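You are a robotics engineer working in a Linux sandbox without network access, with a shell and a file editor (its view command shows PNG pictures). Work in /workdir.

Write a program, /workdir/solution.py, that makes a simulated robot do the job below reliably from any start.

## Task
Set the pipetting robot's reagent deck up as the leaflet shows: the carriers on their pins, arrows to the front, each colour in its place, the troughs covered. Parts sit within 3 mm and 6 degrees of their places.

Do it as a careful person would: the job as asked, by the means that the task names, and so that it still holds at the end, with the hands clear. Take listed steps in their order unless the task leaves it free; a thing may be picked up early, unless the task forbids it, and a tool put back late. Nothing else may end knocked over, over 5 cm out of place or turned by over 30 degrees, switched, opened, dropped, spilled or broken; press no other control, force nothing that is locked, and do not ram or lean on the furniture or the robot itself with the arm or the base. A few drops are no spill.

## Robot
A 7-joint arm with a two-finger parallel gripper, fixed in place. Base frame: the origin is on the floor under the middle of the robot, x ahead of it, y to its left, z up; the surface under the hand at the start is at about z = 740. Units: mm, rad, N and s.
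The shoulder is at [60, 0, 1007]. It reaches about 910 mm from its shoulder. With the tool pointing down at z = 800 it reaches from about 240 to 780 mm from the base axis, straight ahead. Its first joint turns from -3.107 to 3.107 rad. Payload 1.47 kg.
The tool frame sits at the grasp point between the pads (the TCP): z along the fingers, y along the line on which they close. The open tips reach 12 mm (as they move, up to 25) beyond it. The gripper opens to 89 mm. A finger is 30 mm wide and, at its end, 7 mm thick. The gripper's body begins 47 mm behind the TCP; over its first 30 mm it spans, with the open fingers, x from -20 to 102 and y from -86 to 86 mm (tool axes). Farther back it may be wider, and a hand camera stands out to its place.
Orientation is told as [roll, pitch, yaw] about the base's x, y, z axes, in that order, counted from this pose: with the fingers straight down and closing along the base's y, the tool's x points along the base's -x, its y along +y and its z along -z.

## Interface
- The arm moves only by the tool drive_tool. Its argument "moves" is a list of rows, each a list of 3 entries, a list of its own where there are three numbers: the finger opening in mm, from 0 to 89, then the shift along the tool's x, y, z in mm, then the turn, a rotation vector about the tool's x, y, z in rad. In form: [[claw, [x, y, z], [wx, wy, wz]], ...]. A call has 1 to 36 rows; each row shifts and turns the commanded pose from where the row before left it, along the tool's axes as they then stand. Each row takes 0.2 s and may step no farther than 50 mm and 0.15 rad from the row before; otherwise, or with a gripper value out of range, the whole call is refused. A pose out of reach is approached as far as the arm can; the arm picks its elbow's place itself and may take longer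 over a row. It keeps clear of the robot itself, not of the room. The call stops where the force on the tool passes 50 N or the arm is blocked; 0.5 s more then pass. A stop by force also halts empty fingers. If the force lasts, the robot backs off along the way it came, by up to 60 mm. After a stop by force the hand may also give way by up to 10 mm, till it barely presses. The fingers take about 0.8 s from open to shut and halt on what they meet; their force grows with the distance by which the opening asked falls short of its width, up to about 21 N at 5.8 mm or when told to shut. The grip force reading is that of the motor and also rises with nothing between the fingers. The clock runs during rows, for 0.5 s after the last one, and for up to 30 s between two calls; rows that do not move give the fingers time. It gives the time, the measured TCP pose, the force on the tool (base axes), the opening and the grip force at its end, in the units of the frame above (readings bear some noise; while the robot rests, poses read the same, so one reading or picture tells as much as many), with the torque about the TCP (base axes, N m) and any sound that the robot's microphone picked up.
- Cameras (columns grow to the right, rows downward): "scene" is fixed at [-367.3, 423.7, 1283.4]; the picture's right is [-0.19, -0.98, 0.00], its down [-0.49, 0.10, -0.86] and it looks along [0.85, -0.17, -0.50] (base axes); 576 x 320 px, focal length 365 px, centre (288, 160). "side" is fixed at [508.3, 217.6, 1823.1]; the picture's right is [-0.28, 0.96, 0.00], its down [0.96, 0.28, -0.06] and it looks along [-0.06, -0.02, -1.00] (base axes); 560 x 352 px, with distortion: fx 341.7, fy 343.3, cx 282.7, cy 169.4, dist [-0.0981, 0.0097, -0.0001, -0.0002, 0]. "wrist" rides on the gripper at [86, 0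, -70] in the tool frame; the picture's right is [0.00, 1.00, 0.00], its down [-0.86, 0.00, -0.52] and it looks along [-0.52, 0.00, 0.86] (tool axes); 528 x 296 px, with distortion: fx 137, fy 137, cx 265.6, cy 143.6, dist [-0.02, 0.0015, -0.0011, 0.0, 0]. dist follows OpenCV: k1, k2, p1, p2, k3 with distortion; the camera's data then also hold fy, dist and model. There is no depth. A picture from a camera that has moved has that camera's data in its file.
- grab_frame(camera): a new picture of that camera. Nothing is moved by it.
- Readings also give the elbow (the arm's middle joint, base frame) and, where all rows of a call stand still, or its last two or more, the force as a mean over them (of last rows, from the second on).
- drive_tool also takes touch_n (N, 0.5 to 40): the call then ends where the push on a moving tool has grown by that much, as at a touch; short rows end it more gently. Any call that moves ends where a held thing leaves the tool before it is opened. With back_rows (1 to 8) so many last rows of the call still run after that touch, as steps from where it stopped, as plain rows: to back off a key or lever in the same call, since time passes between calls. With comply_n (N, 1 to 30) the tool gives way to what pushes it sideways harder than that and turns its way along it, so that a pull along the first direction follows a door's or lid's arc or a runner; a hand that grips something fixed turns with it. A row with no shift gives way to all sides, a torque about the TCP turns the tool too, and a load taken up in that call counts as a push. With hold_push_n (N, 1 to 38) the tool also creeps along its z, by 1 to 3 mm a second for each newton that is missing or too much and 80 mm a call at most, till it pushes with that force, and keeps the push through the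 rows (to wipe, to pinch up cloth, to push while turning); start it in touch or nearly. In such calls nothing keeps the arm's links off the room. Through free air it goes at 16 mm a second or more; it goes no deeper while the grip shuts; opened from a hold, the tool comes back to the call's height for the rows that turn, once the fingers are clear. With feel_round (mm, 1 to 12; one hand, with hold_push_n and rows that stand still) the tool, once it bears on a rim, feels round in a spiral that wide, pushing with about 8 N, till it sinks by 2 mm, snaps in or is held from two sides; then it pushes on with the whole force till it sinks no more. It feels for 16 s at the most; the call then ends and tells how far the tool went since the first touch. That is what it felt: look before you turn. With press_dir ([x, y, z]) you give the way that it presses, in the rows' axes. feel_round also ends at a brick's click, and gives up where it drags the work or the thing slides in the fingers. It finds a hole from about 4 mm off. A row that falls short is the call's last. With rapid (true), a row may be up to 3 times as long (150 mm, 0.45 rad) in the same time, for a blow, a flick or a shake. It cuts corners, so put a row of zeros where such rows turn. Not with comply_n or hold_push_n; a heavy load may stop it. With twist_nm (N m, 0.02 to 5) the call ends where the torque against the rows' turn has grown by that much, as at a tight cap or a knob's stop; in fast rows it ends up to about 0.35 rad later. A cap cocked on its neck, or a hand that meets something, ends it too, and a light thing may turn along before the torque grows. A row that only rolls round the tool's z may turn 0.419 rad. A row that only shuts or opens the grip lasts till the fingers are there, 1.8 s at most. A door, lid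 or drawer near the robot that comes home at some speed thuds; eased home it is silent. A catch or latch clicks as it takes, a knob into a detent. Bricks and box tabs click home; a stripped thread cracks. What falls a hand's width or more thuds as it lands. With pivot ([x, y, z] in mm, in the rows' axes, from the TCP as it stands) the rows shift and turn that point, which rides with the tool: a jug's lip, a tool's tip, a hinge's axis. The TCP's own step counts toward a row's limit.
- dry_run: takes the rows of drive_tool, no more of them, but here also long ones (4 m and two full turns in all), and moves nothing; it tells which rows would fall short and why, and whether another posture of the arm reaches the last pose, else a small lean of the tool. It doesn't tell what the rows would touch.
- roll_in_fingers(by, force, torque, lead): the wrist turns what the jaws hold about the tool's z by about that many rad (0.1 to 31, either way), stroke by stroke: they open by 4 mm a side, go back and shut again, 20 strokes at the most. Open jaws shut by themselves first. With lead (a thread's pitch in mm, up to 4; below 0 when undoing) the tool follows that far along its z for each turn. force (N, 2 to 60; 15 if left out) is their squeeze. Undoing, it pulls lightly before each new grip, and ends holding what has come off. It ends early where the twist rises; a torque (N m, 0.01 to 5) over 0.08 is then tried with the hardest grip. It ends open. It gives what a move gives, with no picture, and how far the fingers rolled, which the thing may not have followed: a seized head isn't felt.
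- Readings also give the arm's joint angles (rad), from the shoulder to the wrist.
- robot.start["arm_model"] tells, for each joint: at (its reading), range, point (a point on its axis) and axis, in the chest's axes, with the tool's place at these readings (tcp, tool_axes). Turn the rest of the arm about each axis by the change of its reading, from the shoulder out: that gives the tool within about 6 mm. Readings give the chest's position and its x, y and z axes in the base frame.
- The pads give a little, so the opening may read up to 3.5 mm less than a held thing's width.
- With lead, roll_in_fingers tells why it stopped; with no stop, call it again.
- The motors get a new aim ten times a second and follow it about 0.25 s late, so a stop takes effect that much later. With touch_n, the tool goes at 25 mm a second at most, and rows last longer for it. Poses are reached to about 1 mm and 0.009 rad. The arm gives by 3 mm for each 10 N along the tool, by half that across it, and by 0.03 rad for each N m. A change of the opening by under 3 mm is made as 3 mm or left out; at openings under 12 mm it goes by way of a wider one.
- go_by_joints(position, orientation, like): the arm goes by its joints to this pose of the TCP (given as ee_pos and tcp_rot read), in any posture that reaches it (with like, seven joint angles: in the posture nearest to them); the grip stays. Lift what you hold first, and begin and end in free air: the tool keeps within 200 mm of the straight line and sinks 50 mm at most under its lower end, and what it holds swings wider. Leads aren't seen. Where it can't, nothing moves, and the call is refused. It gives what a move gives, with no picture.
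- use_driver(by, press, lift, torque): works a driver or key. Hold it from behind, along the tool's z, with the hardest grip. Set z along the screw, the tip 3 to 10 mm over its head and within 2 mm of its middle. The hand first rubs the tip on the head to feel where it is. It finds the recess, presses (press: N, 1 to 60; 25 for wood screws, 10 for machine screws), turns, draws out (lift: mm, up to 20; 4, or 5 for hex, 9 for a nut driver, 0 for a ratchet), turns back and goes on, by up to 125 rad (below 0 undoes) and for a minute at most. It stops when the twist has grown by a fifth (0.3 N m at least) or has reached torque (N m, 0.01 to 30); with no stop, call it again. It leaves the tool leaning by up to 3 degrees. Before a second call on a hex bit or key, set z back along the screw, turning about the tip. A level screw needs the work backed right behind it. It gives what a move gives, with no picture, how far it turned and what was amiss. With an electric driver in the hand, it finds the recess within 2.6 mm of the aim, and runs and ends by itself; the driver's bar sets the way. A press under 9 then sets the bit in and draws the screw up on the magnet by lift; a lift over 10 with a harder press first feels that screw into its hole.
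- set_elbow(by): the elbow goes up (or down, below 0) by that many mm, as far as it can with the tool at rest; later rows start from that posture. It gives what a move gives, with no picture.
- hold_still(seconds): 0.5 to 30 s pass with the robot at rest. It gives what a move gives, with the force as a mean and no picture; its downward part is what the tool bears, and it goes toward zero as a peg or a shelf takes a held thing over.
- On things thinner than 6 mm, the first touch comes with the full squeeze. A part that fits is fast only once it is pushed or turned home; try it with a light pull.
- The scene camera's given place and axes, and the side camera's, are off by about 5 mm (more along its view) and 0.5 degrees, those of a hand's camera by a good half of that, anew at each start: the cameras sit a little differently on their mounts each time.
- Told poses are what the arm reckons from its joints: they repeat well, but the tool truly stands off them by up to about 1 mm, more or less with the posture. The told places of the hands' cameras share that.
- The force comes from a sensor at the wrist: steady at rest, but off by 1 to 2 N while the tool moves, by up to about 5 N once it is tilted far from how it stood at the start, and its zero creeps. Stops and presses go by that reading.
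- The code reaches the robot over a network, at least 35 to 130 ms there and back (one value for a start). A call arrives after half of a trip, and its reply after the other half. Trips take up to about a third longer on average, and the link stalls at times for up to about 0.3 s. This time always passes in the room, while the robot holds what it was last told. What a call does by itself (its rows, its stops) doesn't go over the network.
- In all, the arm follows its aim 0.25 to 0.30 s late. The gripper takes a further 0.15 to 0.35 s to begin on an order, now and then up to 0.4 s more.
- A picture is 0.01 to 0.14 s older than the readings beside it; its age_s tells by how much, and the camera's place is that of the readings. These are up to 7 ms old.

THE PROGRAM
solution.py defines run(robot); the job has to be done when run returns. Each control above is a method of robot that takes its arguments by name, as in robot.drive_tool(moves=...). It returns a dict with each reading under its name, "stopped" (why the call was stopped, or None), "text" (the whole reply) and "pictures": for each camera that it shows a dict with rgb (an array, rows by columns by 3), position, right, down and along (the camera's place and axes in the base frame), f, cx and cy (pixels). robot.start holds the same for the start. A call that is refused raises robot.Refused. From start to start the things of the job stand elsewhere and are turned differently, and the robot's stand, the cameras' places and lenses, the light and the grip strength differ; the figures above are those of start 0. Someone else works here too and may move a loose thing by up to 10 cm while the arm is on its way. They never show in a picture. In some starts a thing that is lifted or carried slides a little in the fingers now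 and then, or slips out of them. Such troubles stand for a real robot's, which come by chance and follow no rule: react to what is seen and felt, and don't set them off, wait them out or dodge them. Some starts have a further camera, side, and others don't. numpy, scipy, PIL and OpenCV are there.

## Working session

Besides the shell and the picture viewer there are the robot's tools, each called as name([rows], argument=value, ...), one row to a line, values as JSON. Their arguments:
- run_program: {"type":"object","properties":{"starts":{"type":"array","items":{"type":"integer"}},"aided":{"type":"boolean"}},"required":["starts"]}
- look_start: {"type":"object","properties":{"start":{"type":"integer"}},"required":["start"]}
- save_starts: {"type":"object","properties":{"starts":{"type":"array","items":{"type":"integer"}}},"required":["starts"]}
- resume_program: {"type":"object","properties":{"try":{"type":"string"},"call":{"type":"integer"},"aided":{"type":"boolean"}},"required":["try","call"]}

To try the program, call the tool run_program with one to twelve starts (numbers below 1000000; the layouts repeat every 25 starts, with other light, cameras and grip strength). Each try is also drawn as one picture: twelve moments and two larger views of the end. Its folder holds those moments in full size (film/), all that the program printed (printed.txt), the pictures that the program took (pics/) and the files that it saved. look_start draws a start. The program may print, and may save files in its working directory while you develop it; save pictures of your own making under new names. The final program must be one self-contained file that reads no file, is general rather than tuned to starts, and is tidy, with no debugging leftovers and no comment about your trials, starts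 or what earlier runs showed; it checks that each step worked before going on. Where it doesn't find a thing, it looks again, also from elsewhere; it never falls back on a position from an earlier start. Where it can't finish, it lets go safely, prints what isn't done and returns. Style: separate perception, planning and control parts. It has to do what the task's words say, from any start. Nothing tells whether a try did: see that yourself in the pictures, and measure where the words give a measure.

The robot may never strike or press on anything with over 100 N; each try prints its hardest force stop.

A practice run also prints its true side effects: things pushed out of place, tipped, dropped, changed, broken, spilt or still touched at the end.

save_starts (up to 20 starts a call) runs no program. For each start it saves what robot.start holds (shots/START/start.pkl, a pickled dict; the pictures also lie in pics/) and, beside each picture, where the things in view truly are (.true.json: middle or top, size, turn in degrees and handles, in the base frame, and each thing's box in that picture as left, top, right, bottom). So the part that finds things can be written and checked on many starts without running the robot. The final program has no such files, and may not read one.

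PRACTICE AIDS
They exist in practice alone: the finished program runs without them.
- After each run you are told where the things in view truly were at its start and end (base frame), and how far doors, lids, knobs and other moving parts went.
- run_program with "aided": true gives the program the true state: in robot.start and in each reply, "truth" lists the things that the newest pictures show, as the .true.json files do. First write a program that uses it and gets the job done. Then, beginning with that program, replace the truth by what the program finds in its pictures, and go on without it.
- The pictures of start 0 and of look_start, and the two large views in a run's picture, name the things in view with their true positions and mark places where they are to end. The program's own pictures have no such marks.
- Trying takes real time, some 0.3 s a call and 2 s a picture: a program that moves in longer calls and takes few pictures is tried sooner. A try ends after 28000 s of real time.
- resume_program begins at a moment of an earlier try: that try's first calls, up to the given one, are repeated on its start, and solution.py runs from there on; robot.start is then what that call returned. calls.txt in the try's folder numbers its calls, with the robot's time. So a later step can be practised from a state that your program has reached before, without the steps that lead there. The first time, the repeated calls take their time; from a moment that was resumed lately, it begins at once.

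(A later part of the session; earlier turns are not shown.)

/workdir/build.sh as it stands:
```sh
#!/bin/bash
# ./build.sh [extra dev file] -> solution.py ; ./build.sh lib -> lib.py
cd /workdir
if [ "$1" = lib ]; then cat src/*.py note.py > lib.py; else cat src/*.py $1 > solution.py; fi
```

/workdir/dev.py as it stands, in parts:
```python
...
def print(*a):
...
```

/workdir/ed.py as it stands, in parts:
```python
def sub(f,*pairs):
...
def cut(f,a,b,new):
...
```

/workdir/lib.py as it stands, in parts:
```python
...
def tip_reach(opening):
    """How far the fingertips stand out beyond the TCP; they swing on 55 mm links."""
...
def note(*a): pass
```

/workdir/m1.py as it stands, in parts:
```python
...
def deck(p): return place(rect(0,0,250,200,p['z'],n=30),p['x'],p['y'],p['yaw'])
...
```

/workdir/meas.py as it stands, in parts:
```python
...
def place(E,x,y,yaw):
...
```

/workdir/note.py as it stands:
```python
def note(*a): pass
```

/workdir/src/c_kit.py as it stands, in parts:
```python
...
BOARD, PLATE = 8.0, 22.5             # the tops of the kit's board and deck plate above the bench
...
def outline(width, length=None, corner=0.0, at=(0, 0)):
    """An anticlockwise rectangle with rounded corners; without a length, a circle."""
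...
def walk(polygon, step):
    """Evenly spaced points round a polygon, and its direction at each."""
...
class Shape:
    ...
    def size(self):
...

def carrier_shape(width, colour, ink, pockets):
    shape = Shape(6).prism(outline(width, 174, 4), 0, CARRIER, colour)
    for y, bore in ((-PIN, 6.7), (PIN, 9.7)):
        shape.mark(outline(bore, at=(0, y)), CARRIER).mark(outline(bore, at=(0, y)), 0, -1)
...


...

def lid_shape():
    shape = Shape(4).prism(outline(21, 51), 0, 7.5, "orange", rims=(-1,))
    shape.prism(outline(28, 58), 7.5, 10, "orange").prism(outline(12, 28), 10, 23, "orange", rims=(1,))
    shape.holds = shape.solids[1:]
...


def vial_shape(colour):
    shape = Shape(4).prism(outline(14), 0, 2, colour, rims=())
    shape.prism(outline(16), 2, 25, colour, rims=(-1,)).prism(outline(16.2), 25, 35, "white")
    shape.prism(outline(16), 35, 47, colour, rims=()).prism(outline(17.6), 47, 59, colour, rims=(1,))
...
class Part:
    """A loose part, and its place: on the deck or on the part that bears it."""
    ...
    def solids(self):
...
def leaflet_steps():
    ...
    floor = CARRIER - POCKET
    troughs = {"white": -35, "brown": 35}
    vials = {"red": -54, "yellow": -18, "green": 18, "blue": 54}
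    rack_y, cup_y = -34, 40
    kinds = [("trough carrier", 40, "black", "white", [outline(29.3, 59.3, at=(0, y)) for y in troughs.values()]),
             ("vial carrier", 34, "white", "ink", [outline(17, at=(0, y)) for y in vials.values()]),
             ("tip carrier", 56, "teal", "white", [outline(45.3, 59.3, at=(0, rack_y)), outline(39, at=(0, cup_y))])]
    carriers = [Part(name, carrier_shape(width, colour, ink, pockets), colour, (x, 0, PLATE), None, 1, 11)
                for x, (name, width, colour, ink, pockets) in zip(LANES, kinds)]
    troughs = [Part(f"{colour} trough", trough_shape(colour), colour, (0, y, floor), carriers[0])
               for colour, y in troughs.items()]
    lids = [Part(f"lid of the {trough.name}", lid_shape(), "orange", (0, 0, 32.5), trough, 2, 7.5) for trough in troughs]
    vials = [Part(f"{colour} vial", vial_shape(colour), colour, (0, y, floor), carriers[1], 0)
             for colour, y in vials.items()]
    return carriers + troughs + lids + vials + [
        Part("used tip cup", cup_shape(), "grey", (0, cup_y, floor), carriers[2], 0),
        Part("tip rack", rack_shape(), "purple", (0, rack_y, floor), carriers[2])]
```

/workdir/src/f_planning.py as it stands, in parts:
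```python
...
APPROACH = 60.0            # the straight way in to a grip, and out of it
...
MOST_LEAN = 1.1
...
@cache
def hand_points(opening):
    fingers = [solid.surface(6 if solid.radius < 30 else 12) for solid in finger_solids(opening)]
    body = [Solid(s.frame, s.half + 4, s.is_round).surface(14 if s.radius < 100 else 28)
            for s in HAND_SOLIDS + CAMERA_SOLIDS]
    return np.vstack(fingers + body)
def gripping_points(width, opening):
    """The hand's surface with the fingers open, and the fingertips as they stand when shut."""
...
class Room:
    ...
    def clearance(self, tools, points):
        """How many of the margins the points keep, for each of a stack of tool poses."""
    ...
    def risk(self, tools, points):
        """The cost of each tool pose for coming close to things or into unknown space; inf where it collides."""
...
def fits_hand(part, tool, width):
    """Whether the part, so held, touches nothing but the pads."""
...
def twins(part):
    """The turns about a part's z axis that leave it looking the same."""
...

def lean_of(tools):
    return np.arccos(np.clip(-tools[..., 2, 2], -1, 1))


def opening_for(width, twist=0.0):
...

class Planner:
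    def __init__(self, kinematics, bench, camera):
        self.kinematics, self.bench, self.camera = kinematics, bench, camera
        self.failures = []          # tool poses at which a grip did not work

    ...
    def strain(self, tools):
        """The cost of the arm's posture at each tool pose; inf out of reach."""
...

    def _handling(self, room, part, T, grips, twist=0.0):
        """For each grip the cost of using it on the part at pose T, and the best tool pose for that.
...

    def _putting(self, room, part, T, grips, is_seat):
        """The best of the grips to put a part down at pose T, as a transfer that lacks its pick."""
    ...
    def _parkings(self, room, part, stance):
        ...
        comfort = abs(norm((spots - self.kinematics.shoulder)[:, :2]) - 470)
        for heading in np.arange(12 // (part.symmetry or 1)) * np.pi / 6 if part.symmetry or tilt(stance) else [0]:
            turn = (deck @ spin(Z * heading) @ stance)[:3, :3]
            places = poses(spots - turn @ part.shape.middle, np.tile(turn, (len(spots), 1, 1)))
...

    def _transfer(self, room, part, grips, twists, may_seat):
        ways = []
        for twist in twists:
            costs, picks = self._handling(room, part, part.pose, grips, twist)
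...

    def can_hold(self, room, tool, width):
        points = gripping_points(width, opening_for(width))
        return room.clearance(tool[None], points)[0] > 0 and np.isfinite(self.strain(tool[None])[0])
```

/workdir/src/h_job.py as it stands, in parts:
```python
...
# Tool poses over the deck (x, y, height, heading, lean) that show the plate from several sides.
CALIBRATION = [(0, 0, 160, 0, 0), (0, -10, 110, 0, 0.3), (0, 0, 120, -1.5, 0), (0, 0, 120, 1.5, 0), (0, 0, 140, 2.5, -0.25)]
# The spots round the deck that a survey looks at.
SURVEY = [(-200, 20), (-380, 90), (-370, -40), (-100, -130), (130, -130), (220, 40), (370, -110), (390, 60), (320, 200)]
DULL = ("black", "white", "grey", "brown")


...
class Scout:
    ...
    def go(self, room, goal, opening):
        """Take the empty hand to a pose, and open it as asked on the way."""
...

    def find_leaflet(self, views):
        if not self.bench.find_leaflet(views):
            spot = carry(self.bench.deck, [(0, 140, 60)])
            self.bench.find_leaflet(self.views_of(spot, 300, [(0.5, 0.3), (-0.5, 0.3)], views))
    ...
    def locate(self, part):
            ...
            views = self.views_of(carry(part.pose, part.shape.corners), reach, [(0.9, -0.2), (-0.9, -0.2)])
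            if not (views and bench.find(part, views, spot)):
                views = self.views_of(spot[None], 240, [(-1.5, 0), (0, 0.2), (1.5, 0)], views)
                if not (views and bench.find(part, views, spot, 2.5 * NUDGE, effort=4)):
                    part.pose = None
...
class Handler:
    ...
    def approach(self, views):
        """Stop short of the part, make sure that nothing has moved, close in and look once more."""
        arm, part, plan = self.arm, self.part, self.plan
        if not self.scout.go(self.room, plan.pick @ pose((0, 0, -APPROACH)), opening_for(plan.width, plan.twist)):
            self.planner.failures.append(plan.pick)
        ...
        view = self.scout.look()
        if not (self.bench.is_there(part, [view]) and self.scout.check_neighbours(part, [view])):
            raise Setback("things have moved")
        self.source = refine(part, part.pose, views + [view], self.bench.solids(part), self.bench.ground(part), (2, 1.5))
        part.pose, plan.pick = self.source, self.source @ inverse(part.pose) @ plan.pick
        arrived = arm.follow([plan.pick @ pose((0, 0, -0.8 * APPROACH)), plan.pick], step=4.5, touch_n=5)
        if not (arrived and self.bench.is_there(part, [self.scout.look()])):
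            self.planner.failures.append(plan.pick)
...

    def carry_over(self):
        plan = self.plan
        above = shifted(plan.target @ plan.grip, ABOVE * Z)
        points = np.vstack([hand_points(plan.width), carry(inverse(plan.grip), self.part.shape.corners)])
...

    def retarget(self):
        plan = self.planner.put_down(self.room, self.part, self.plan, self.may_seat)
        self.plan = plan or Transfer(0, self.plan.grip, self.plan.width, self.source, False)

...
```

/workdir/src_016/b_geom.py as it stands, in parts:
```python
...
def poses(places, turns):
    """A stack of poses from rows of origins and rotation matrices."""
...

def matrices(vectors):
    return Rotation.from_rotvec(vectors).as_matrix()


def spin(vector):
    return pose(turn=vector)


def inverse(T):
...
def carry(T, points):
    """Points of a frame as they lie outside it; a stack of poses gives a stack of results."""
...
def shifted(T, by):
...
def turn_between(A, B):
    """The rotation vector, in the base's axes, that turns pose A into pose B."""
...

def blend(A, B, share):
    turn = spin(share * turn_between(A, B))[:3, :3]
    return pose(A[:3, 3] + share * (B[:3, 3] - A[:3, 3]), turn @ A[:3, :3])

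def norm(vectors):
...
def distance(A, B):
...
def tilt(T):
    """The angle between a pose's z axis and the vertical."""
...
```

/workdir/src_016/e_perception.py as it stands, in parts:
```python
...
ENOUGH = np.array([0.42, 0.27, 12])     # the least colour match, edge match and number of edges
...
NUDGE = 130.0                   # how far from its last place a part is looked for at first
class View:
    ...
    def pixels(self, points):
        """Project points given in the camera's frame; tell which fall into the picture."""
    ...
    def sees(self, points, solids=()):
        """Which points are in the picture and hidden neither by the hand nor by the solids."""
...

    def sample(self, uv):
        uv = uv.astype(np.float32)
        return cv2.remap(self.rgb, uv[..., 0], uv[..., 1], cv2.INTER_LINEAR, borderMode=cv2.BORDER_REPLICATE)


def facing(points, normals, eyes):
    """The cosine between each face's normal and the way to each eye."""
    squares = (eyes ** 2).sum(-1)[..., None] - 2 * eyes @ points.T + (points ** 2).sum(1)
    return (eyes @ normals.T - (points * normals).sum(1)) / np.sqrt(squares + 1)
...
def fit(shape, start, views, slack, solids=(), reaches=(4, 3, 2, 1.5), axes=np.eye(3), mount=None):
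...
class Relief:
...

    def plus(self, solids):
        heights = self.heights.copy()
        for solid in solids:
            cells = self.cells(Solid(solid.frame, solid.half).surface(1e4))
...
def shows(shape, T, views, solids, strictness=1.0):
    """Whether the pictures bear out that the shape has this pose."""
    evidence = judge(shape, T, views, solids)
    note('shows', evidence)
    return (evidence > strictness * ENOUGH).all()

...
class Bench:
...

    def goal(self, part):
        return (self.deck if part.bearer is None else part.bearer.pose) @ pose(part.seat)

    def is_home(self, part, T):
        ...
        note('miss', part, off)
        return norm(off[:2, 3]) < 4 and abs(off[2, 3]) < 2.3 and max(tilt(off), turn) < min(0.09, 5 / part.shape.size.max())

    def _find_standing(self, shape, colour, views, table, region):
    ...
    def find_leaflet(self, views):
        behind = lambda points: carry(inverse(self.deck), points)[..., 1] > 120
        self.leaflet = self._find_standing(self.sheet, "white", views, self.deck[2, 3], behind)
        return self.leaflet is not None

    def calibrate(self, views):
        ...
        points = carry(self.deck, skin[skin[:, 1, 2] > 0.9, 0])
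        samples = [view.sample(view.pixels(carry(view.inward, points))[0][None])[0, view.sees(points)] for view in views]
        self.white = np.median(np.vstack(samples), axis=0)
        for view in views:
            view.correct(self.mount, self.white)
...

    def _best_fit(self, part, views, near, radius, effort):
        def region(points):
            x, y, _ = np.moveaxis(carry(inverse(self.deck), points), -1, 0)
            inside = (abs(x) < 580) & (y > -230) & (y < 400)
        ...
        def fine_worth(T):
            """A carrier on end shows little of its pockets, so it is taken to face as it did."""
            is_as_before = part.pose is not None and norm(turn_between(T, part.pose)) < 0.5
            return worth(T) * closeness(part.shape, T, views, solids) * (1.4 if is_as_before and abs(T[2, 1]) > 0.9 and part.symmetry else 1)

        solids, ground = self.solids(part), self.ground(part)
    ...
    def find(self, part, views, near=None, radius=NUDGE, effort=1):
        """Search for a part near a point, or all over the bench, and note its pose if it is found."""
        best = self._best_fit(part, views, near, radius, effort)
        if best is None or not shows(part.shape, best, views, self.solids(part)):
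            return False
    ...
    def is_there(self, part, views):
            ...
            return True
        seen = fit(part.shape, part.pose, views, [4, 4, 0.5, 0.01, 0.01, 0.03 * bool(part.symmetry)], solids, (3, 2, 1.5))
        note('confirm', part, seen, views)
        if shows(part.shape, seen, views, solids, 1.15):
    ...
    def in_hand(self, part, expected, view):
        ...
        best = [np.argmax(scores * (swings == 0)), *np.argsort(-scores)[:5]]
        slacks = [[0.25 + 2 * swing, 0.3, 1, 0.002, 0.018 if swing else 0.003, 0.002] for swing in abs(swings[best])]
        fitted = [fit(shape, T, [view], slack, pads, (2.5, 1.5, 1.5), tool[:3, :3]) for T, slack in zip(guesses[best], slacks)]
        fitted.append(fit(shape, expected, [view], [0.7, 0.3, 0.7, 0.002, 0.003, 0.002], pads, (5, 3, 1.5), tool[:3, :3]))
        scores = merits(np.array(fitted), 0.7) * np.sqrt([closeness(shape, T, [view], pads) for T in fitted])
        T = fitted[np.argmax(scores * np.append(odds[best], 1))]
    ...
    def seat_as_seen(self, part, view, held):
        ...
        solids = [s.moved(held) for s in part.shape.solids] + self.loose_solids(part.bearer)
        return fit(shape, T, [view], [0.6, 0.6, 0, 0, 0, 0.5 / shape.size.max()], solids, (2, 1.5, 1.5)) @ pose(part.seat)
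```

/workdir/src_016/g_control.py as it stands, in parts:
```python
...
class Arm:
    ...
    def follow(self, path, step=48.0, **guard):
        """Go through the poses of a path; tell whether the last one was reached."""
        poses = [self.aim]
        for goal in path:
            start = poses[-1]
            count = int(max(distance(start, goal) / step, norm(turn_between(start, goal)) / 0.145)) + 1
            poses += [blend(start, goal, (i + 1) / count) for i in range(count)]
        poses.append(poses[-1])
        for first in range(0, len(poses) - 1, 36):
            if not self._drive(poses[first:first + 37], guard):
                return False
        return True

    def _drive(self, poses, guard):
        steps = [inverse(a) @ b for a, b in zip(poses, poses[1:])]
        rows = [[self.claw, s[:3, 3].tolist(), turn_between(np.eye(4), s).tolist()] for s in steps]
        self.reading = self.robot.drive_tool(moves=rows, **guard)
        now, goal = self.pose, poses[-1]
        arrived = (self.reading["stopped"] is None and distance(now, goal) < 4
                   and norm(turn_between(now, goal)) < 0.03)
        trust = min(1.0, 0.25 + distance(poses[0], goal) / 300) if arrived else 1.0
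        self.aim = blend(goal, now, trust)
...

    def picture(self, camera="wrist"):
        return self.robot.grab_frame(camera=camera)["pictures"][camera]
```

```bash
cd /workdir && python3 - <<'E'
from ed import *
sub('src/c_kit.py',
'''    lids = [Part(f"lid of the {trough.name}", lid_shape(), "orange", (0, 0, 32.5), trough, 2, 7.5) for trough in troughs]
''','''    lids = [Part(f"lid of the {trough.name}", lid_shape(), "orange", (0, 0, 32.5), trough, depth=7.5)
            for trough in troughs]
''',
'''    troughs = {"white": -35, "brown": 35}
    vials = {"red": -54, "yellow": -18, "green": 18, "blue": 54}
    rack_y, cup_y = -34, 40
    kinds = [("trough carrier", 40, "black", "white", [outline(29.3, 59.3, at=(0, y)) for y in troughs.values()]),
             ("vial carrier", 34, "white", "ink", [outline(17, at=(0, y)) for y in vials.values()]),
''','''    trough_ys = {"white": -35, "brown": 35}
    vial_ys = {"red": -54, "yellow": -18, "green": 18, "blue": 54}
    rack_y, cup_y = -34, 40
    kinds = [("trough carrier", 40, "black", "white", [outline(29.3, 59.3, at=(0, y)) for y in trough_ys.values()]),
             ("vial carrier", 34, "white", "ink", [outline(17, at=(0, y)) for y in vial_ys.values()]),
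''',
'colour, (x, 0, PLATE), None, 1, 11)','colour, (x, 0, PLATE), symmetry=1, depth=11)',
'for colour, y in troughs.items()]','for colour, y in trough_ys.items()]',
'''carriers[1], 0)
             for colour, y in vials.items()]''','''carriers[1], symmetry=0)
             for colour, y in vial_ys.items()]''',
'(0, cup_y, floor), carriers[2], 0),','(0, cup_y, floor), carriers[2], symmetry=0),',
'''def carrier_shape(width, colour, ink, pockets):
''','''def carrier_shape(width, colour, ink, pockets):
    """A bar with a hole for a pin at each end, two arrows at its front (-y) and pockets."""
''',
'''def lid_shape():
''','''def lid_shape():
    """A plug, a plate and a handle."""
''',
'''def vial_shape(colour):
''','''def vial_shape(colour):
    """A foot, a body with a white label round it and a cap."""
''')
sub('src/b_geom.py',
'''def spin(vector):
''','''def spin(vector):
    """The pose that only turns, by this rotation vector."""
''',
'''def matrices(vectors):
''','''def matrices(vectors):
    """Rotation matrices from rows of rotation vectors."""
''',
'''def blend(A, B, share):
''','''def blend(A, B, share):
    """The pose at this share of the straight way from A to B."""
''')
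sub('src/e_perception.py',
'''        return norm(off[:2, 3]) < 4 and abs(off[2, 3]) < 2.3 and max(tilt(off), turn) < min(0.09, 5 / part.shape.size.max())
''','''        is_in_line = max(tilt(off), turn) < min(0.09, 5 / part.shape.size.max())
        return is_in_line and norm(off[:2, 3]) < 4 and abs(off[2, 3]) < 2.3
''',
'''        samples = [view.sample(view.pixels(carry(view.inward, points))[0][None])[0, view.sees(points)] for view in views]
        self.white = np.median(np.vstack(samples), axis=0)
''','''        self.white = np.median(np.vstack([view.colours_at(points) for view in views]), axis=0)
''',
'''    def sample(self, uv):
        uv = uv.astype(np.float32)
        return cv2.remap(self.rgb, uv[..., 0], uv[..., 1], cv2.INTER_LINEAR, borderMode=cv2.BORDER_REPLICATE)
''','''    def sample(self, uv):
        uv = uv.astype(np.float32)
        return cv2.remap(self.rgb, uv[..., 0], uv[..., 1], cv2.INTER_LINEAR, borderMode=cv2.BORDER_REPLICATE)

    def colours_at(self, points):
        """The colours of those of the points that are in sight."""
        return self.sample(self.pixels(carry(self.inward, points))[0][None])[0, self.sees(points)]
''',
'''            is_as_before = part.pose is not None and norm(turn_between(T, part.pose)) < 0.5
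            return worth(T) * closeness(part.shape, T, views, solids) * (1.4 if is_as_before and abs(T[2, 1]) > 0.9 and part.symmetry else 1)
''','''            is_on_end = part.symmetry > 0 and abs(T[2, 1]) > 0.9
            is_as_before = part.pose is not None and norm(turn_between(T, part.pose)) < 0.5
            return worth(T) * closeness(part.shape, T, views, solids) * (1.4 if is_on_end and is_as_before else 1)
''',
'''    def _best_fit(self, part, views, near, radius, effort):
''','''    def _best_fit(self, part, views, near, radius, effort):
        """The pose that fits best among those found by search, the last one known and the part's place."""
''',
'''        best = self._best_fit(part, views, near, radius, effort)
        if best is None''','''        best = self._best_fit(part, views, near, radius, effort) if views else None
        if best is None''',
'''        seen = fit(part.shape, part.pose, views, [4, 4, 0.5, 0.01, 0.01, 0.03 * bool(part.symmetry)], solids, (3, 2, 1.5))
''','''        slack = [4, 4, 0.5, 0.01, 0.01, 0.03 * bool(part.symmetry)]
        seen = fit(part.shape, part.pose, views, slack, solids, (3, 2, 1.5))
''',
'''        slacks = [[0.25 + 2 * swing, 0.3, 1, 0.002, 0.018 if swing else 0.003, 0.002] for swing in abs(swings[best])]
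        fitted = [fit(shape, T, [view], slack, pads, (2.5, 1.5, 1.5), tool[:3, :3]) for T, slack in zip(guesses[best], slacks)]
        fitted.append(fit(shape, expected, [view], [0.7, 0.3, 0.7, 0.002, 0.003, 0.002], pads, (5, 3, 1.5), tool[:3, :3]))
''','''        starts = [(T, [0.25 + 2 * swing, 0.3, 1, 0.002, 0.018 if swing else 0.003, 0.002], (2.5, 1.5, 1.5))
                  for T, swing in zip(guesses[best], abs(swings[best]))]
        starts.append((expected, [0.7, 0.3, 0.7, 0.002, 0.003, 0.002], (5, 3, 1.5)))
        fitted = [fit(shape, T, [view], slack, pads, reaches, tool[:3, :3]) for T, slack, reaches in starts]
''',
'''        return fit(shape, T, [view], [0.6, 0.6, 0, 0, 0, 0.5 / shape.size.max()], solids, (2, 1.5, 1.5)) @ pose(part.seat)
''','''        slack = [0.6, 0.6, 0, 0, 0, 0.5 / shape.size.max()]
        return fit(shape, T, [view], slack, solids, (2, 1.5, 1.5)) @ pose(part.seat)
''',
'''        behind = lambda points: carry(inverse(self.deck), points)[..., 1] > 120
        self.leaflet = self._find_standing(self.sheet, "white", views, self.deck[2, 3], behind)
''','''        def is_behind_board(points):
            return carry(inverse(self.deck), points)[..., 1] > 120

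        self.leaflet = self._find_standing(self.sheet, "white", views, self.deck[2, 3], is_behind_board)
''',
'''    def goal(self, part):
''','''    def goal(self, part):
        """The pose that a part has in its place."""
''',
'''    def plus(self, solids):
''','''    def plus(self, solids):
        """The map with these solids standing on it."""
''')
cut('src/f_planning.py','    def _handling(self','    def _putting(','''    def _effort(self, room, tools, points):
        """The cost of bringing the hand's points straight in to each tool pose, and away again."""
        cost = np.max([room.risk(tools @ pose((0, 0, -back)), points) for back in (0, APPROACH / 2, APPROACH)], 0)
        free = np.isfinite(cost)
        if free.any():
            hover = tools[free] @ pose((0, 0, -APPROACH))
            cost[free] += np.max([self.strain(way) for way in (tools[free], hover, shifted(hover, 60 * Z))], 0)
        return cost + 0.7 * lean_of(tools) ** 2

    def _handling(self, room, part, T, grips, twist=0.0):
        """For each grip the cost of using it on the part at pose T, and the best tool pose for that.

        With a twist the hand comes in turned about the vertical, and the fingers swing the part in line.
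        """
        tools = T @ twins(part) @ grips.tools[:, None]
        tools[..., :3, :3] = spin(Z * twist)[:3, :3] @ tools[..., :3, :3]
        costs = np.full(tools.shape[:2], np.inf)
        for width in np.unique(grips.widths):
            tips = np.array(list(itertools.product((-15, 15), (-width / 2 - 5, width / 2 + 5), [tip_reach(width)])))
            wanted = (grips.widths == width) & np.isfinite(grips.costs)
            family, twin = np.nonzero(wanted[:, None] & (lean_of(tools) < MOST_LEAN))
            keep = room.clearance(tools[family, twin], tips) > 0
            keep &= np.isin(family, [i for i in set(family[keep]) if fits_hand(part, grips.tools[i], width)])
            family, twin = family[keep], twin[keep]
            if len(family):
                chosen = tools[family, twin]
                cost = self._effort(room, chosen, gripping_points(width, opening_for(width, twist)))
                if twist:
                    swung = shifted(chosen @ np.linalg.inv(grips.tools[family]), 6 * Z)
                    cost[room.clearance(swung, part.shape.corners) == 0] = np.inf
                lever = norm((carry(chosen, (0, 0, 12)) - carry(T, part.shape.middle))[:, :2])
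                costs[family, twin] = cost + (lever / 70) ** 2
        for failure in self.failures:
            costs += 1.5 / (1 + (((tools - failure) / [0.4, 0.4, 0.4, 10]) ** 2).sum((-1, -2)))
        return costs.min(1), tools[np.arange(len(tools)), costs.argmin(1)]

''')
sub('src/f_planning.py',
'''        for heading in np.arange(12 // (part.symmetry or 1)) * np.pi / 6 if part.symmetry or tilt(stance) else [0]:
''','''        is_round = part.symmetry == 0 and tilt(stance) == 0
        for heading in np.arange(1 if is_round else 12 // (part.symmetry or 1)) * np.pi / 6:
''',
'''    def _transfer(self, room, part, grips, twists, may_seat):
''','''    def _transfer(self, room, part, grips, twists, may_seat):
        """The best move by one of these grips, twisted only if a straight grip is poor; or None."""
''',
'''    def can_hold(self, room, tool, width):
''','''    def can_hold(self, room, tool, width):
        """Whether the arm reaches a tool pose, with room to open the fingers there."""
''',
'''class Planner:
''','''class Planner:
    """Chooses viewpoints, routes, grips and spots to put things down."""

''',
'''@cache
def hand_points(opening):
''','''@cache
def hand_points(opening):
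    """Points that cover the hand and its camera, in the tool's frame."""
''',
'''def lean_of(tools):
''','''def lean_of(tools):
    """The angle by which the fingers point away from straight down."""
''')
sub('src/g_control.py',
'''        poses = [self.aim]
        for goal in path:
            start = poses[-1]
            count = int(max(distance(start, goal) / step, norm(turn_between(start, goal)) / 0.145)) + 1
            poses += [blend(start, goal, (i + 1) / count) for i in range(count)]
        poses.append(poses[-1])
        for first in range(0, len(poses) - 1, 36):
            if not self._drive(poses[first:first + 37], guard):
                return False
        return True

    def _drive(self, poses, guard):
        steps = [inverse(a) @ b for a, b in zip(poses, poses[1:])]
''','''        stops = [self.aim]
        for goal in path:
            start = stops[-1]
            count = int(max(distance(start, goal) / step, norm(turn_between(start, goal)) / 0.145)) + 1
            stops += [blend(start, goal, (i + 1) / count) for i in range(count)]
        stops.append(stops[-1])
        return all(self._drive(stops[first:first + 37], guard) for first in range(0, len(stops) - 1, 36))

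    def _drive(self, stops, guard):
        """Make one call; the longer its way, the more the reading counts as the new commanded pose."""
        steps = [inverse(a) @ b for a, b in itertools.pairwise(stops)]
''',
'now, goal = self.pose, poses[-1]','now, goal = self.pose, stops[-1]',
'distance(poses[0], goal)','distance(stops[0], goal)',
'''    def picture(self, camera="wrist"):
        return self.robot.grab_frame(camera=camera)["pictures"][camera]
''','''    def picture(self):
        return self.robot.grab_frame(camera="wrist")["pictures"]["wrist"]
''')
sub('src/h_job.py',
'''CALIBRATION = [(0, 0, 160, 0, 0), (0, -10, 110, 0, 0.3), (0, 0, 120, -1.5, 0), (0, 0, 120, 1.5, 0), (0, 0, 140, 2.5, -0.25)]
''','''CALIBRATION = [(0, 0, 160, 0, 0), (0, -10, 110, 0, 0.3), (0, 0, 120, -1.5, 0), (0, 0, 120, 1.5, 0),
               (0, 0, 140, 2.5, -0.25)]
''',
'''DULL = ("black", "white", "grey", "brown")
''','''# Parts of these colours are the hardest to tell, so a survey finds the others first.
DULL = ("black", "white", "grey", "brown")
''',
'''        self.source = refine(part, part.pose, views + [view], self.bench.solids(part), self.bench.ground(part), (2, 1.5))
''','''        self.source = refine(part, part.pose, views + [view], bench.solids(part), bench.ground(part), (2, 1.5))
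''',
'''        arm, part, plan = self.arm, self.part, self.plan
        if not self.scout.go(''','''        arm, bench, part, plan = self.arm, self.bench, self.part, self.plan
        if not self.scout.go(''',
'if not (self.bench.is_there(part, [view]) and','if not (bench.is_there(part, [view]) and',
'if not (arrived and self.bench.is_there(part,','if not (arrived and bench.is_there(part,',
'if not (views and bench.find(part, views, spot)):','if not bench.find(part, views, spot):',
'if not (views and bench.find(part, views, spot, 2.5 * NUDGE, effort=4)):','if not bench.find(part, views, spot, 2.5 * NUDGE, effort=4):',
'''    def find_leaflet(self, views):
''','''    def find_leaflet(self, views):
        """Find the leaflet's stand, so that the hand can keep clear of it."""
''',
'''    def carry_over(self):
''','''    def carry_over(self):
        """Take the part to just above its target; tell whether it got there."""
''',
'''    def retarget(self):
''','''    def retarget(self):
        """Choose anew where the held part goes; back to its source if there is no other spot."""
''')
sub('src/e_perception.py','''    evidence = judge(shape, T, views, solids)
    note('shows', evidence)
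    return (evidence > strictness * ENOUGH).all()''','''    note('shows', judge(shape, T, views, solids))
    return (judge(shape, T, views, solids) > strictness * ENOUGH).all()''')
E
cat > final.sh <<'E'
#!/bin/bash
# final.sh OUT : the program without dev notes, with two blank lines before each section
cd /workdir
cat src/*.py | grep -v '^ *note(' | python3 -c "
import sys,re
s=sys.stdin.read()
s=re.sub(r'\n+(# =====[^\n]*)\n+(?=class|def|@)',r'\n\n\n\1\n\n',s)
s=re.sub(r'\n+(# =====[^\n]*)\n+',r'\n\n\n\1\n\n',s)
sys.stdout.write(s.rstrip()+'\n')" > $1
E
chmod +x final.sh; ./final.sh final.py; awk 'length>120{print FILENAME": "FNR": "length": "$0}' final.py; python3 - <<'E'
import ast,re
s=open('/workdir/final.py').read();t=ast.parse(s)
names=set()
for n in ast.walk(t):
    if isinstance(n,(ast.FunctionDef,ast.ClassDef)): names.add(n.name)
    if isinstance(n,ast.Name) and isinstance(n.ctx,ast.Store): names.add(n.id)
    if isinstance(n,ast.Attribute) and isinstance(n.ctx,ast.Store): names.add(n.attr)
    if isinstance(n,ast.arg): names.add(n.arg)
print([k for k in names if len(re.findall(r'\b'+k+r'\b',s))<2])
for f in ast.walk(t):
    if isinstance(f,ast.FunctionDef):
        st={n.id for n in ast.walk(f) if isinstance(n,ast.Name) and isinstance(n.ctx,ast.Store)}|{a.arg for a in f.args.args}
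        ld={n.id for n in ast.walk(f) if isinstance(n,ast.Name) and isinstance(n.ctx,ast.Load)}
        if st-ld-{'_','self'}: print(f.name,st-ld)
E
wc -l final.py
```

```text
['__call__']
1820 final.py
```

```bash
cd /workdir && ./build.sh dev.py && ./build.sh lib && python3 -c "import ast;ast.parse(open('solution.py').read())"
```

```text
(no output)
```

run_program(starts=[219,222,216,301,307,317], aided=true)

```text
start 219: the program ran to its end; ended at 839 s after 367 calls; force stops 0; side effects: none; picture: runs/021_start219/film.png
truly, at the start (base frame, mm): deck plate middle [421.0, 322.0, 761.0], turned -45.0 degrees; trough carrier middle [163.0, 580.0, 758.0], turned -45.0 degrees; vial carrier middle [218.0, 525.0, 758.0], turned -45.0 degrees; tip carrier middle [281.0, 462.0, 758.0], turned -45.0 degrees; reagent trough middle [602.0, 256.0, 768.0], turned -150.0 degrees; trough lid middle [520.0, 142.0, 759.0], turned -16.0 degrees; reagent trough middle [636.0, 205.0, 768.0], turned -45.0 degrees; trough lid middle [782.0, 214.0, 751.0], turned -177.0 degrees; dye vial middle [687.0, 171.0, 777.0], turned -171.0 degrees; dye vial middle [612.0, 157.0, 777.0], turned -43.0 degrees; dye vial middle [632.0, 127.0, 777.0], turned -109.0 degrees; dye vial middle [648.0, -25.0, 777.0], turned -124.0 degrees; pipette tip rack middle [746.0, 104.0, 771.0], turned 178.0 degrees; used tip cup middle [520.0, -22.0, 770.0], turned 170.0 degrees; deck kit board middle [410.0, 311.0, 752.0], turned -45.0 degrees
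truly, at the end (base frame, mm): deck plate middle [421.0, 322.0, 761.0], turned -45.0 degrees; trough carrier middle [363.0, 380.0, 773.0], turned -45.0 degrees; vial carrier middle [421.0, 322.0, 773.0], turned -45.0 degrees; tip carrier middle [479.0, 264.0, 773.0], turned -45.0 degrees; reagent trough middle [338.0, 356.0, 788.0], turned -45.0 degrees; trough lid middle [388.0, 405.0, 812.0], turned -45.0 degrees; reagent trough middle [388.0, 405.0, 788.0], turned -45.0 degrees; trough lid middle [338.0, 356.0, 812.0], turned -45.0 degrees; dye vial middle [384.0, 284.0, 797.0], turned -121.0 degrees; dye vial middle [409.0, 310.0, 797.0], turned 36.0 degrees; dye vial middle [435.0, 335.0, 797.0], turned -71.0 degrees; dye vial middle [460.0, 360.0, 797.0], turned -72.0 degrees; pipette tip rack middle [456.0, 240.0, 791.0], turned 135.0 degrees; used tip cup middle [508.0, 292.0, 795.0], turned -132.0 degrees; deck kit board middle [410.0, 311.0, 752.0], turned -45.0 degrees; deck leaflet middle [627.0, 499.0, 873.0], turned -54.0 degrees
[367] The deck is set up.
rss 531 calls 367 pics 115 cpu 156 sim 839.2 j3 -0.62 0.45

start 222: the program ran to its end; ended at 1485 s after 629 calls; force stops 0; side effects: none; picture: runs/021_start222/film.png
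truly, at the start (base frame, mm): deck plate middle [425.0, -70.0, 761.0], turned -90.0 degrees; trough carrier middle [425.0, 295.0, 758.0], turned -90.0 degrees; vial carrier middle [425.0, 217.0, 758.0], turned -90.0 degrees; tip carrier middle [425.0, 128.0, 758.0], turned -90.0 degrees; reagent trough middle [495.0, -245.0, 768.0], turned -90.0 degrees; trough lid middle [452.0, -466.0, 759.0], turned -179.0 degrees; reagent trough middle [503.0, -382.0, 768.0], turned -84.0 degrees; trough lid middle [379.0, -330.0, 759.0], turned -31.0 degrees; dye vial middle [323.0, -435.0, 777.0], turned 73.0 degrees; dye vial middle [251.0, -186.0, 769.0], turned -44.0 degrees; dye vial middle [283.0, -342.0, 777.0], turned -10.0 degrees; dye vial middle [252.0, -145.0, 769.0], turned 119.0 degrees; pipette tip rack middle [640.0, -368.0, 763.0], turned -148.0 degrees; used tip cup middle [531.0, -470.0, 775.0], turned 109.0 degrees; deck kit board middle [410.0, -70.0, 752.0], turned -90.0 degrees; draining peg middle [311.0, -610.0, 793.0], turned -90.0 degrees
truly, at the end (base frame, mm): deck plate middle [425.0, -70.0, 761.0], turned -90.0 degrees; trough carrier middle [425.0, 12.0, 773.0], turned -90.0 degrees; vial carrier middle [425.0, -70.0, 773.0], turned -90.0 degrees; tip carrier middle [425.0, -152.0, 773.0], turned -90.0 degrees; reagent trough middle [391.0, 12.0, 788.0], turned 90.0 degrees; trough lid middle [392.0, 12.0, 812.0], turned 90.0 degrees; reagent trough middle [461.0, 12.0, 788.0], turned -90.0 degrees; trough lid middle [461.0, 12.0, 812.0], turned 90.0 degrees; dye vial middle [372.0, -71.0, 797.0], turned 100.0 degrees; dye vial middle [408.0, -71.0, 797.0], turned -2.0 degrees; dye vial middle [443.0, -71.0, 797.0], turned 47.0 degrees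; dye vial middle [480.0, -71.0, 797.0], turned 125.0 degrees; pipette tip rack middle [391.0, -152.0, 791.0], turned -90.0 degrees; used tip cup middle [466.0, -152.0, 795.0], turned 138.0 degrees; deck kit board middle [410.0, -70.0, 752.0], turned -90.0 degrees; deck leaflet middle [686.0, -86.0, 873.0], turned -93.0 degrees
[351] tip rack: things have moved; [393] tip rack: things have moved; [403] tip rack: things have moved; [465] tip rack: things have moved; [508] tip rack: it is not between the fingers; [519] tip rack: things have moved; [629] The deck is set up.
rss 616 calls 629 pics 216 cpu 274 sim 1485.3 j3 -0.62 0.57

start 216: the program ran to its end; ended at 943 s after 408 calls; force stops 0; side effects: none; picture: runs/021_start216/film.png
truly, at the start (base frame, mm): deck plate middle [491.0, 251.0, 761.0], turned -45.0 degrees; trough carrier middle [233.0, 509.0, 758.0], turned -45.0 degrees; vial carrier middle [289.0, 454.0, 758.0], turned -45.0 degrees; tip carrier middle [351.0, 391.0, 758.0], turned -45.0 degrees; reagent trough middle [665.0, 177.0, 768.0], turned -45.0 degrees; trough lid middle [658.0, 46.0, 759.0], turned -176.0 degrees; reagent trough middle [707.0, 134.0, 768.0], turned -45.0 degrees; trough lid middle [724.0, -110.0, 757.0], turned -88.0 degrees; dye vial middle [433.0, 63.0, 769.0], turned -134.0 degrees; dye vial middle [885.0, 115.0, 769.0], turned -79.0 degrees; dye vial middle [626.0, -93.0, 777.0], turned -2.0 degrees; dye vial middle [675.0, -30.0, 777.0], turned -30.0 degrees; pipette tip rack middle [764.0, -53.0, 771.0], turned 48.0 degrees; used tip cup middle [855.0, 7.0, 771.0], turned -117.0 degrees; deck kit board middle [481.0, 240.0, 752.0], turned -45.0 degrees; deck leaflet middle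 [686.0, 460.0, 873.0], turned -36.0 degrees
truly, at the end (base frame, mm): deck plate middle [492.0, 251.0, 761.0], turned -45.0 degrees; trough carrier middle [434.0, 309.0, 773.0], turned -45.0 degrees; vial carrier middle [492.0, 252.0, 773.0], turned -45.0 degrees; tip carrier middle [549.0, 194.0, 773.0], turned -45.0 degrees; reagent trough middle [410.0, 285.0, 788.0], turned -45.0 degrees; trough lid middle [410.0, 285.0, 812.0], turned 135.0 degrees; reagent trough middle [459.0, 334.0, 788.0], turned -45.0 degrees; trough lid middle [458.0, 334.0, 812.0], turned -45.0 degrees; dye vial middle [454.0, 214.0, 797.0], turned -118.0 degrees; dye vial middle [478.0, 239.0, 797.0], turned 121.0 degrees; dye vial middle [505.0, 265.0, 797.0], turned 48.0 degrees; dye vial middle [530.0, 290.0, 797.0], turned 16.0 degrees; pipette tip rack middle [525.0, 170.0, 791.0], turned 135.0 degrees; used tip cup middle [578.0, 222.0, 795.0], turned -46.0 degrees; deck kit board middle [481.0, 240.0, 752.0], turned -45.0 degrees; deck leaflet middle [686.0, 460.0, 873.0], turned -36.0 degrees
[51] tip carrier: it slipped out of the fingers; [189] lid of the white trough: it slipped out of the fingers; [231] lid of the brown trough: it slipped out of the fingers; [408] The deck is set up.
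rss 534 calls 408 pics 124 cpu 161 sim 942.9 j3 -0.43 0.76

start 301: the program ran to its end; ended at 1001 s after 401 calls; force stops 0; side effects: none; picture: runs/021_start301/film.png
truly, at the start (base frame, mm): deck plate middle [475.0, 380.0, 761.0], turned -90.0 degrees; trough carrier middle [458.0, 761.0, 758.0], turned 87.0 degrees; vial carrier middle [475.0, 667.0, 758.0], turned -90.0 degrees; tip carrier middle [475.0, 578.0, 758.0], turned -90.0 degrees; reagent trough middle [531.0, 192.0, 768.0], turned 167.0 degrees; trough lid middle [642.0, 0.0, 751.0], turned -168.0 degrees; reagent trough middle [544.0, 88.0, 768.0], turned -12.0 degrees; trough lid middle [417.0, 138.0, 759.0], turned -146.0 degrees; dye vial middle [336.0, 206.0, 777.0], turned -37.0 degrees; dye vial middle [297.0, 273.0, 769.0], turned -6.0 degrees; dye vial middle [455.0, -59.0, 749.0], turned 177.0 degrees; dye vial middle [314.0, 21.0, 769.0], turned 164.0 degrees; pipette tip rack middle [697.0, 98.0, 763.0], turned -17.0 degrees; used tip cup middle [304.0, 105.0, 767.0], turned -128.0 degrees; draining peg middle [409.0, -160.0, 793.0], turned -90.0 degrees; draining peg middle [361.0, -160.0, 793.0], turned -90.0 degrees
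truly, at the end (base frame, mm): deck plate middle [475.0, 380.0, 761.0], turned -90.0 degrees; trough carrier middle [475.0, 462.0, 773.0], turned -90.0 degrees; vial carrier middle [475.0, 380.0, 773.0], turned -90.0 degrees; tip carrier middle [475.0, 298.0, 773.0], turned -90.0 degrees; reagent trough middle [441.0, 462.0, 788.0], turned 90.0 degrees; trough lid middle [510.0, 462.0, 812.0], turned 90.0 degrees; reagent trough middle [511.0, 462.0, 788.0], turned -90.0 degrees; trough lid middle [441.0, 462.0, 812.0], turned -90.0 degrees; dye vial middle [422.0, 381.0, 797.0], turned -21.0 degrees; dye vial middle [457.0, 381.0, 797.0], turned -55.0 degrees; dye vial middle [494.0, 381.0, 797.0], turned -4.0 degrees; dye vial middle [530.0, 380.0, 797.0], turned 137.0 degrees; pipette tip rack middle [442.0, 297.0, 791.0], turned 90.0 degrees; used tip cup middle [516.0, 298.0, 795.0], turned -127.0 degrees; deck kit board middle [460.0, 380.0, 752.0], turned -90.0 degrees; deck leaflet middle [754.0, 398.0, 873.0], turned -85.0 degrees
[209] lid of the brown trough: things have moved; [401] The deck is set up.
rss 531 calls 401 pics 123 cpu 197 sim 1001.1 j3 -0.71 0.44

start 307: the program ran to its end; ended at 880 s after 368 calls; force stops 0; side effects: none; picture: runs/021_start307/film.png
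truly, at the start (base frame, mm): deck plate middle [425.0, -70.0, 761.0], turned -90.0 degrees; trough carrier middle [425.0, 295.0, 758.0], turned -90.0 degrees; vial carrier middle [425.0, 217.0, 758.0], turned -90.0 degrees; tip carrier middle [425.0, 128.0, 758.0], turned -90.0 degrees; reagent trough middle [495.0, -245.0, 768.0], turned -90.0 degrees; trough lid middle [280.0, -180.0, 759.0], turned 20.0 degrees; reagent trough middle [506.0, -313.0, 768.0], turned 158.0 degrees; trough lid middle [659.0, -370.0, 751.0], turned 51.0 degrees; dye vial middle [430.0, -326.0, 777.0], turned -28.0 degrees; dye vial middle [430.0, -489.0, 769.0], turned -115.0 degrees; dye vial middle [252.0, -293.0, 769.0], turned 145.0 degrees; dye vial middle [534.0, -372.0, 777.0], turned -98.0 degrees; pipette tip rack middle [501.0, -494.0, 768.0], turned 66.0 degrees; used tip cup middle [372.0, -474.0, 775.0], turned 6.0 degrees; deck kit board middle [410.0, -70.0, 752.0], turned -90.0 degrees; deck leaflet middle [670.0, -99.0, 873.0], turned -90.0 degrees
truly, at the end (base frame, mm): deck plate middle [425.0, -70.0, 761.0], turned -90.0 degrees; trough carrier middle [425.0, 12.0, 773.0], turned -90.0 degrees; vial carrier middle [425.0, -70.0, 773.0], turned -90.0 degrees; tip carrier middle [426.0, -152.0, 773.0], turned -90.0 degrees; reagent trough middle [391.0, 12.0, 788.0], turned -90.0 degrees; trough lid middle [461.0, 11.0, 812.0], turned 90.0 degrees; reagent trough middle [461.0, 11.0, 788.0], turned -90.0 degrees; trough lid middle [392.0, 12.0, 812.0], turned -90.0 degrees; dye vial middle [372.0, -71.0, 797.0], turned 12.0 degrees; dye vial middle [408.0, -71.0, 797.0], turned -77.0 degrees; dye vial middle [444.0, -71.0, 797.0], turned -122.0 degrees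; dye vial middle [480.0, -71.0, 797.0], turned -58.0 degrees; pipette tip rack middle [392.0, -151.0, 791.0], turned -90.0 degrees; used tip cup middle [465.0, -152.0, 795.0], turned 27.0 degrees; deck kit board middle [410.0, -70.0, 752.0], turned -90.0 degrees; deck leaflet middle [670.0, -99.0, 873.0], turned -90.0 degrees
[118] white trough: the fingers met something; [368] The deck is set up.
rss 531 calls 368 pics 115 cpu 151 sim 879.8 j3 -0.58 0.45

start 317: the program ran to its end; ended at 1140 s after 452 calls; force stops 0; side effects: none; picture: runs/021_start317/film.png
truly, at the start (base frame, mm): deck plate middle [421.0, 392.0, 761.0], turned -45.0 degrees; trough carrier middle [111.0, 710.0, 750.0], turned -52.0 degrees; vial carrier middle [243.0, 632.0, 758.0], turned 125.0 degrees; tip carrier middle [281.0, 532.0, 758.0], turned -45.0 degrees; reagent trough middle [594.0, 318.0, 768.0], turned -45.0 degrees; trough lid middle [724.0, 198.0, 759.0], turned -10.0 degrees; reagent trough middle [669.0, 245.0, 768.0], turned -19.0 degrees; trough lid middle [665.0, 115.0, 759.0], turned -177.0 degrees; dye vial middle [234.0, 331.0, 769.0], turned -155.0 degrees; dye vial middle [470.0, 222.0, 777.0], turned 176.0 degrees; dye vial middle [569.0, 206.0, 777.0], turned -99.0 degrees; dye vial middle [363.0, 226.0, 769.0], turned 136.0 degrees; pipette tip rack middle [811.0, 364.0, 763.0], turned 24.0 degrees; used tip cup middle [492.0, 80.0, 771.0], turned -119.0 degrees; deck kit board middle [410.0, 382.0, 752.0], turned -45.0 degrees
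truly, at the end (base frame, mm): deck plate middle [421.0, 392.0, 761.0], turned -45.0 degrees; trough carrier middle [363.0, 451.0, 773.0], turned -45.0 degrees; vial carrier middle [421.0, 393.0, 773.0], turned -45.0 degrees; tip carrier middle [479.0, 335.0, 773.0], turned -45.0 degrees; reagent trough middle [339.0, 426.0, 788.0], turned -45.0 degrees; trough lid middle [389.0, 476.0, 812.0], turned -45.0 degrees; reagent trough middle [388.0, 475.0, 788.0], turned -45.0 degrees; trough lid middle [339.0, 427.0, 812.0], turned 135.0 degrees; dye vial middle [382.0, 355.0, 797.0], turned -165.0 degrees; dye vial middle [408.0, 380.0, 797.0], turned -95.0 degrees; dye vial middle [434.0, 406.0, 797.0], turned -71.0 degrees; dye vial middle [459.0, 431.0, 797.0], turned 140.0 degrees; pipette tip rack middle [455.0, 312.0, 791.0], turned -45.0 degrees; used tip cup middle [508.0, 363.0, 795.0], turned -48.0 degrees; deck kit board middle [410.0, 382.0, 752.0], turned -45.0 degrees; deck leaflet middle [616.0, 596.0, 873.0], turned -31.0 degrees
[94] trough carrier: the fingers met something; [123] trough carrier: the hand did not get there; [210] brown trough: it slipped out of the fingers; [273] lid of the brown trough: it is not between the fingers; [452] The deck is set up.
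rss 543 calls 452 pics 143 cpu 258 sim 1139.9 j3 -0.61 0.62
```

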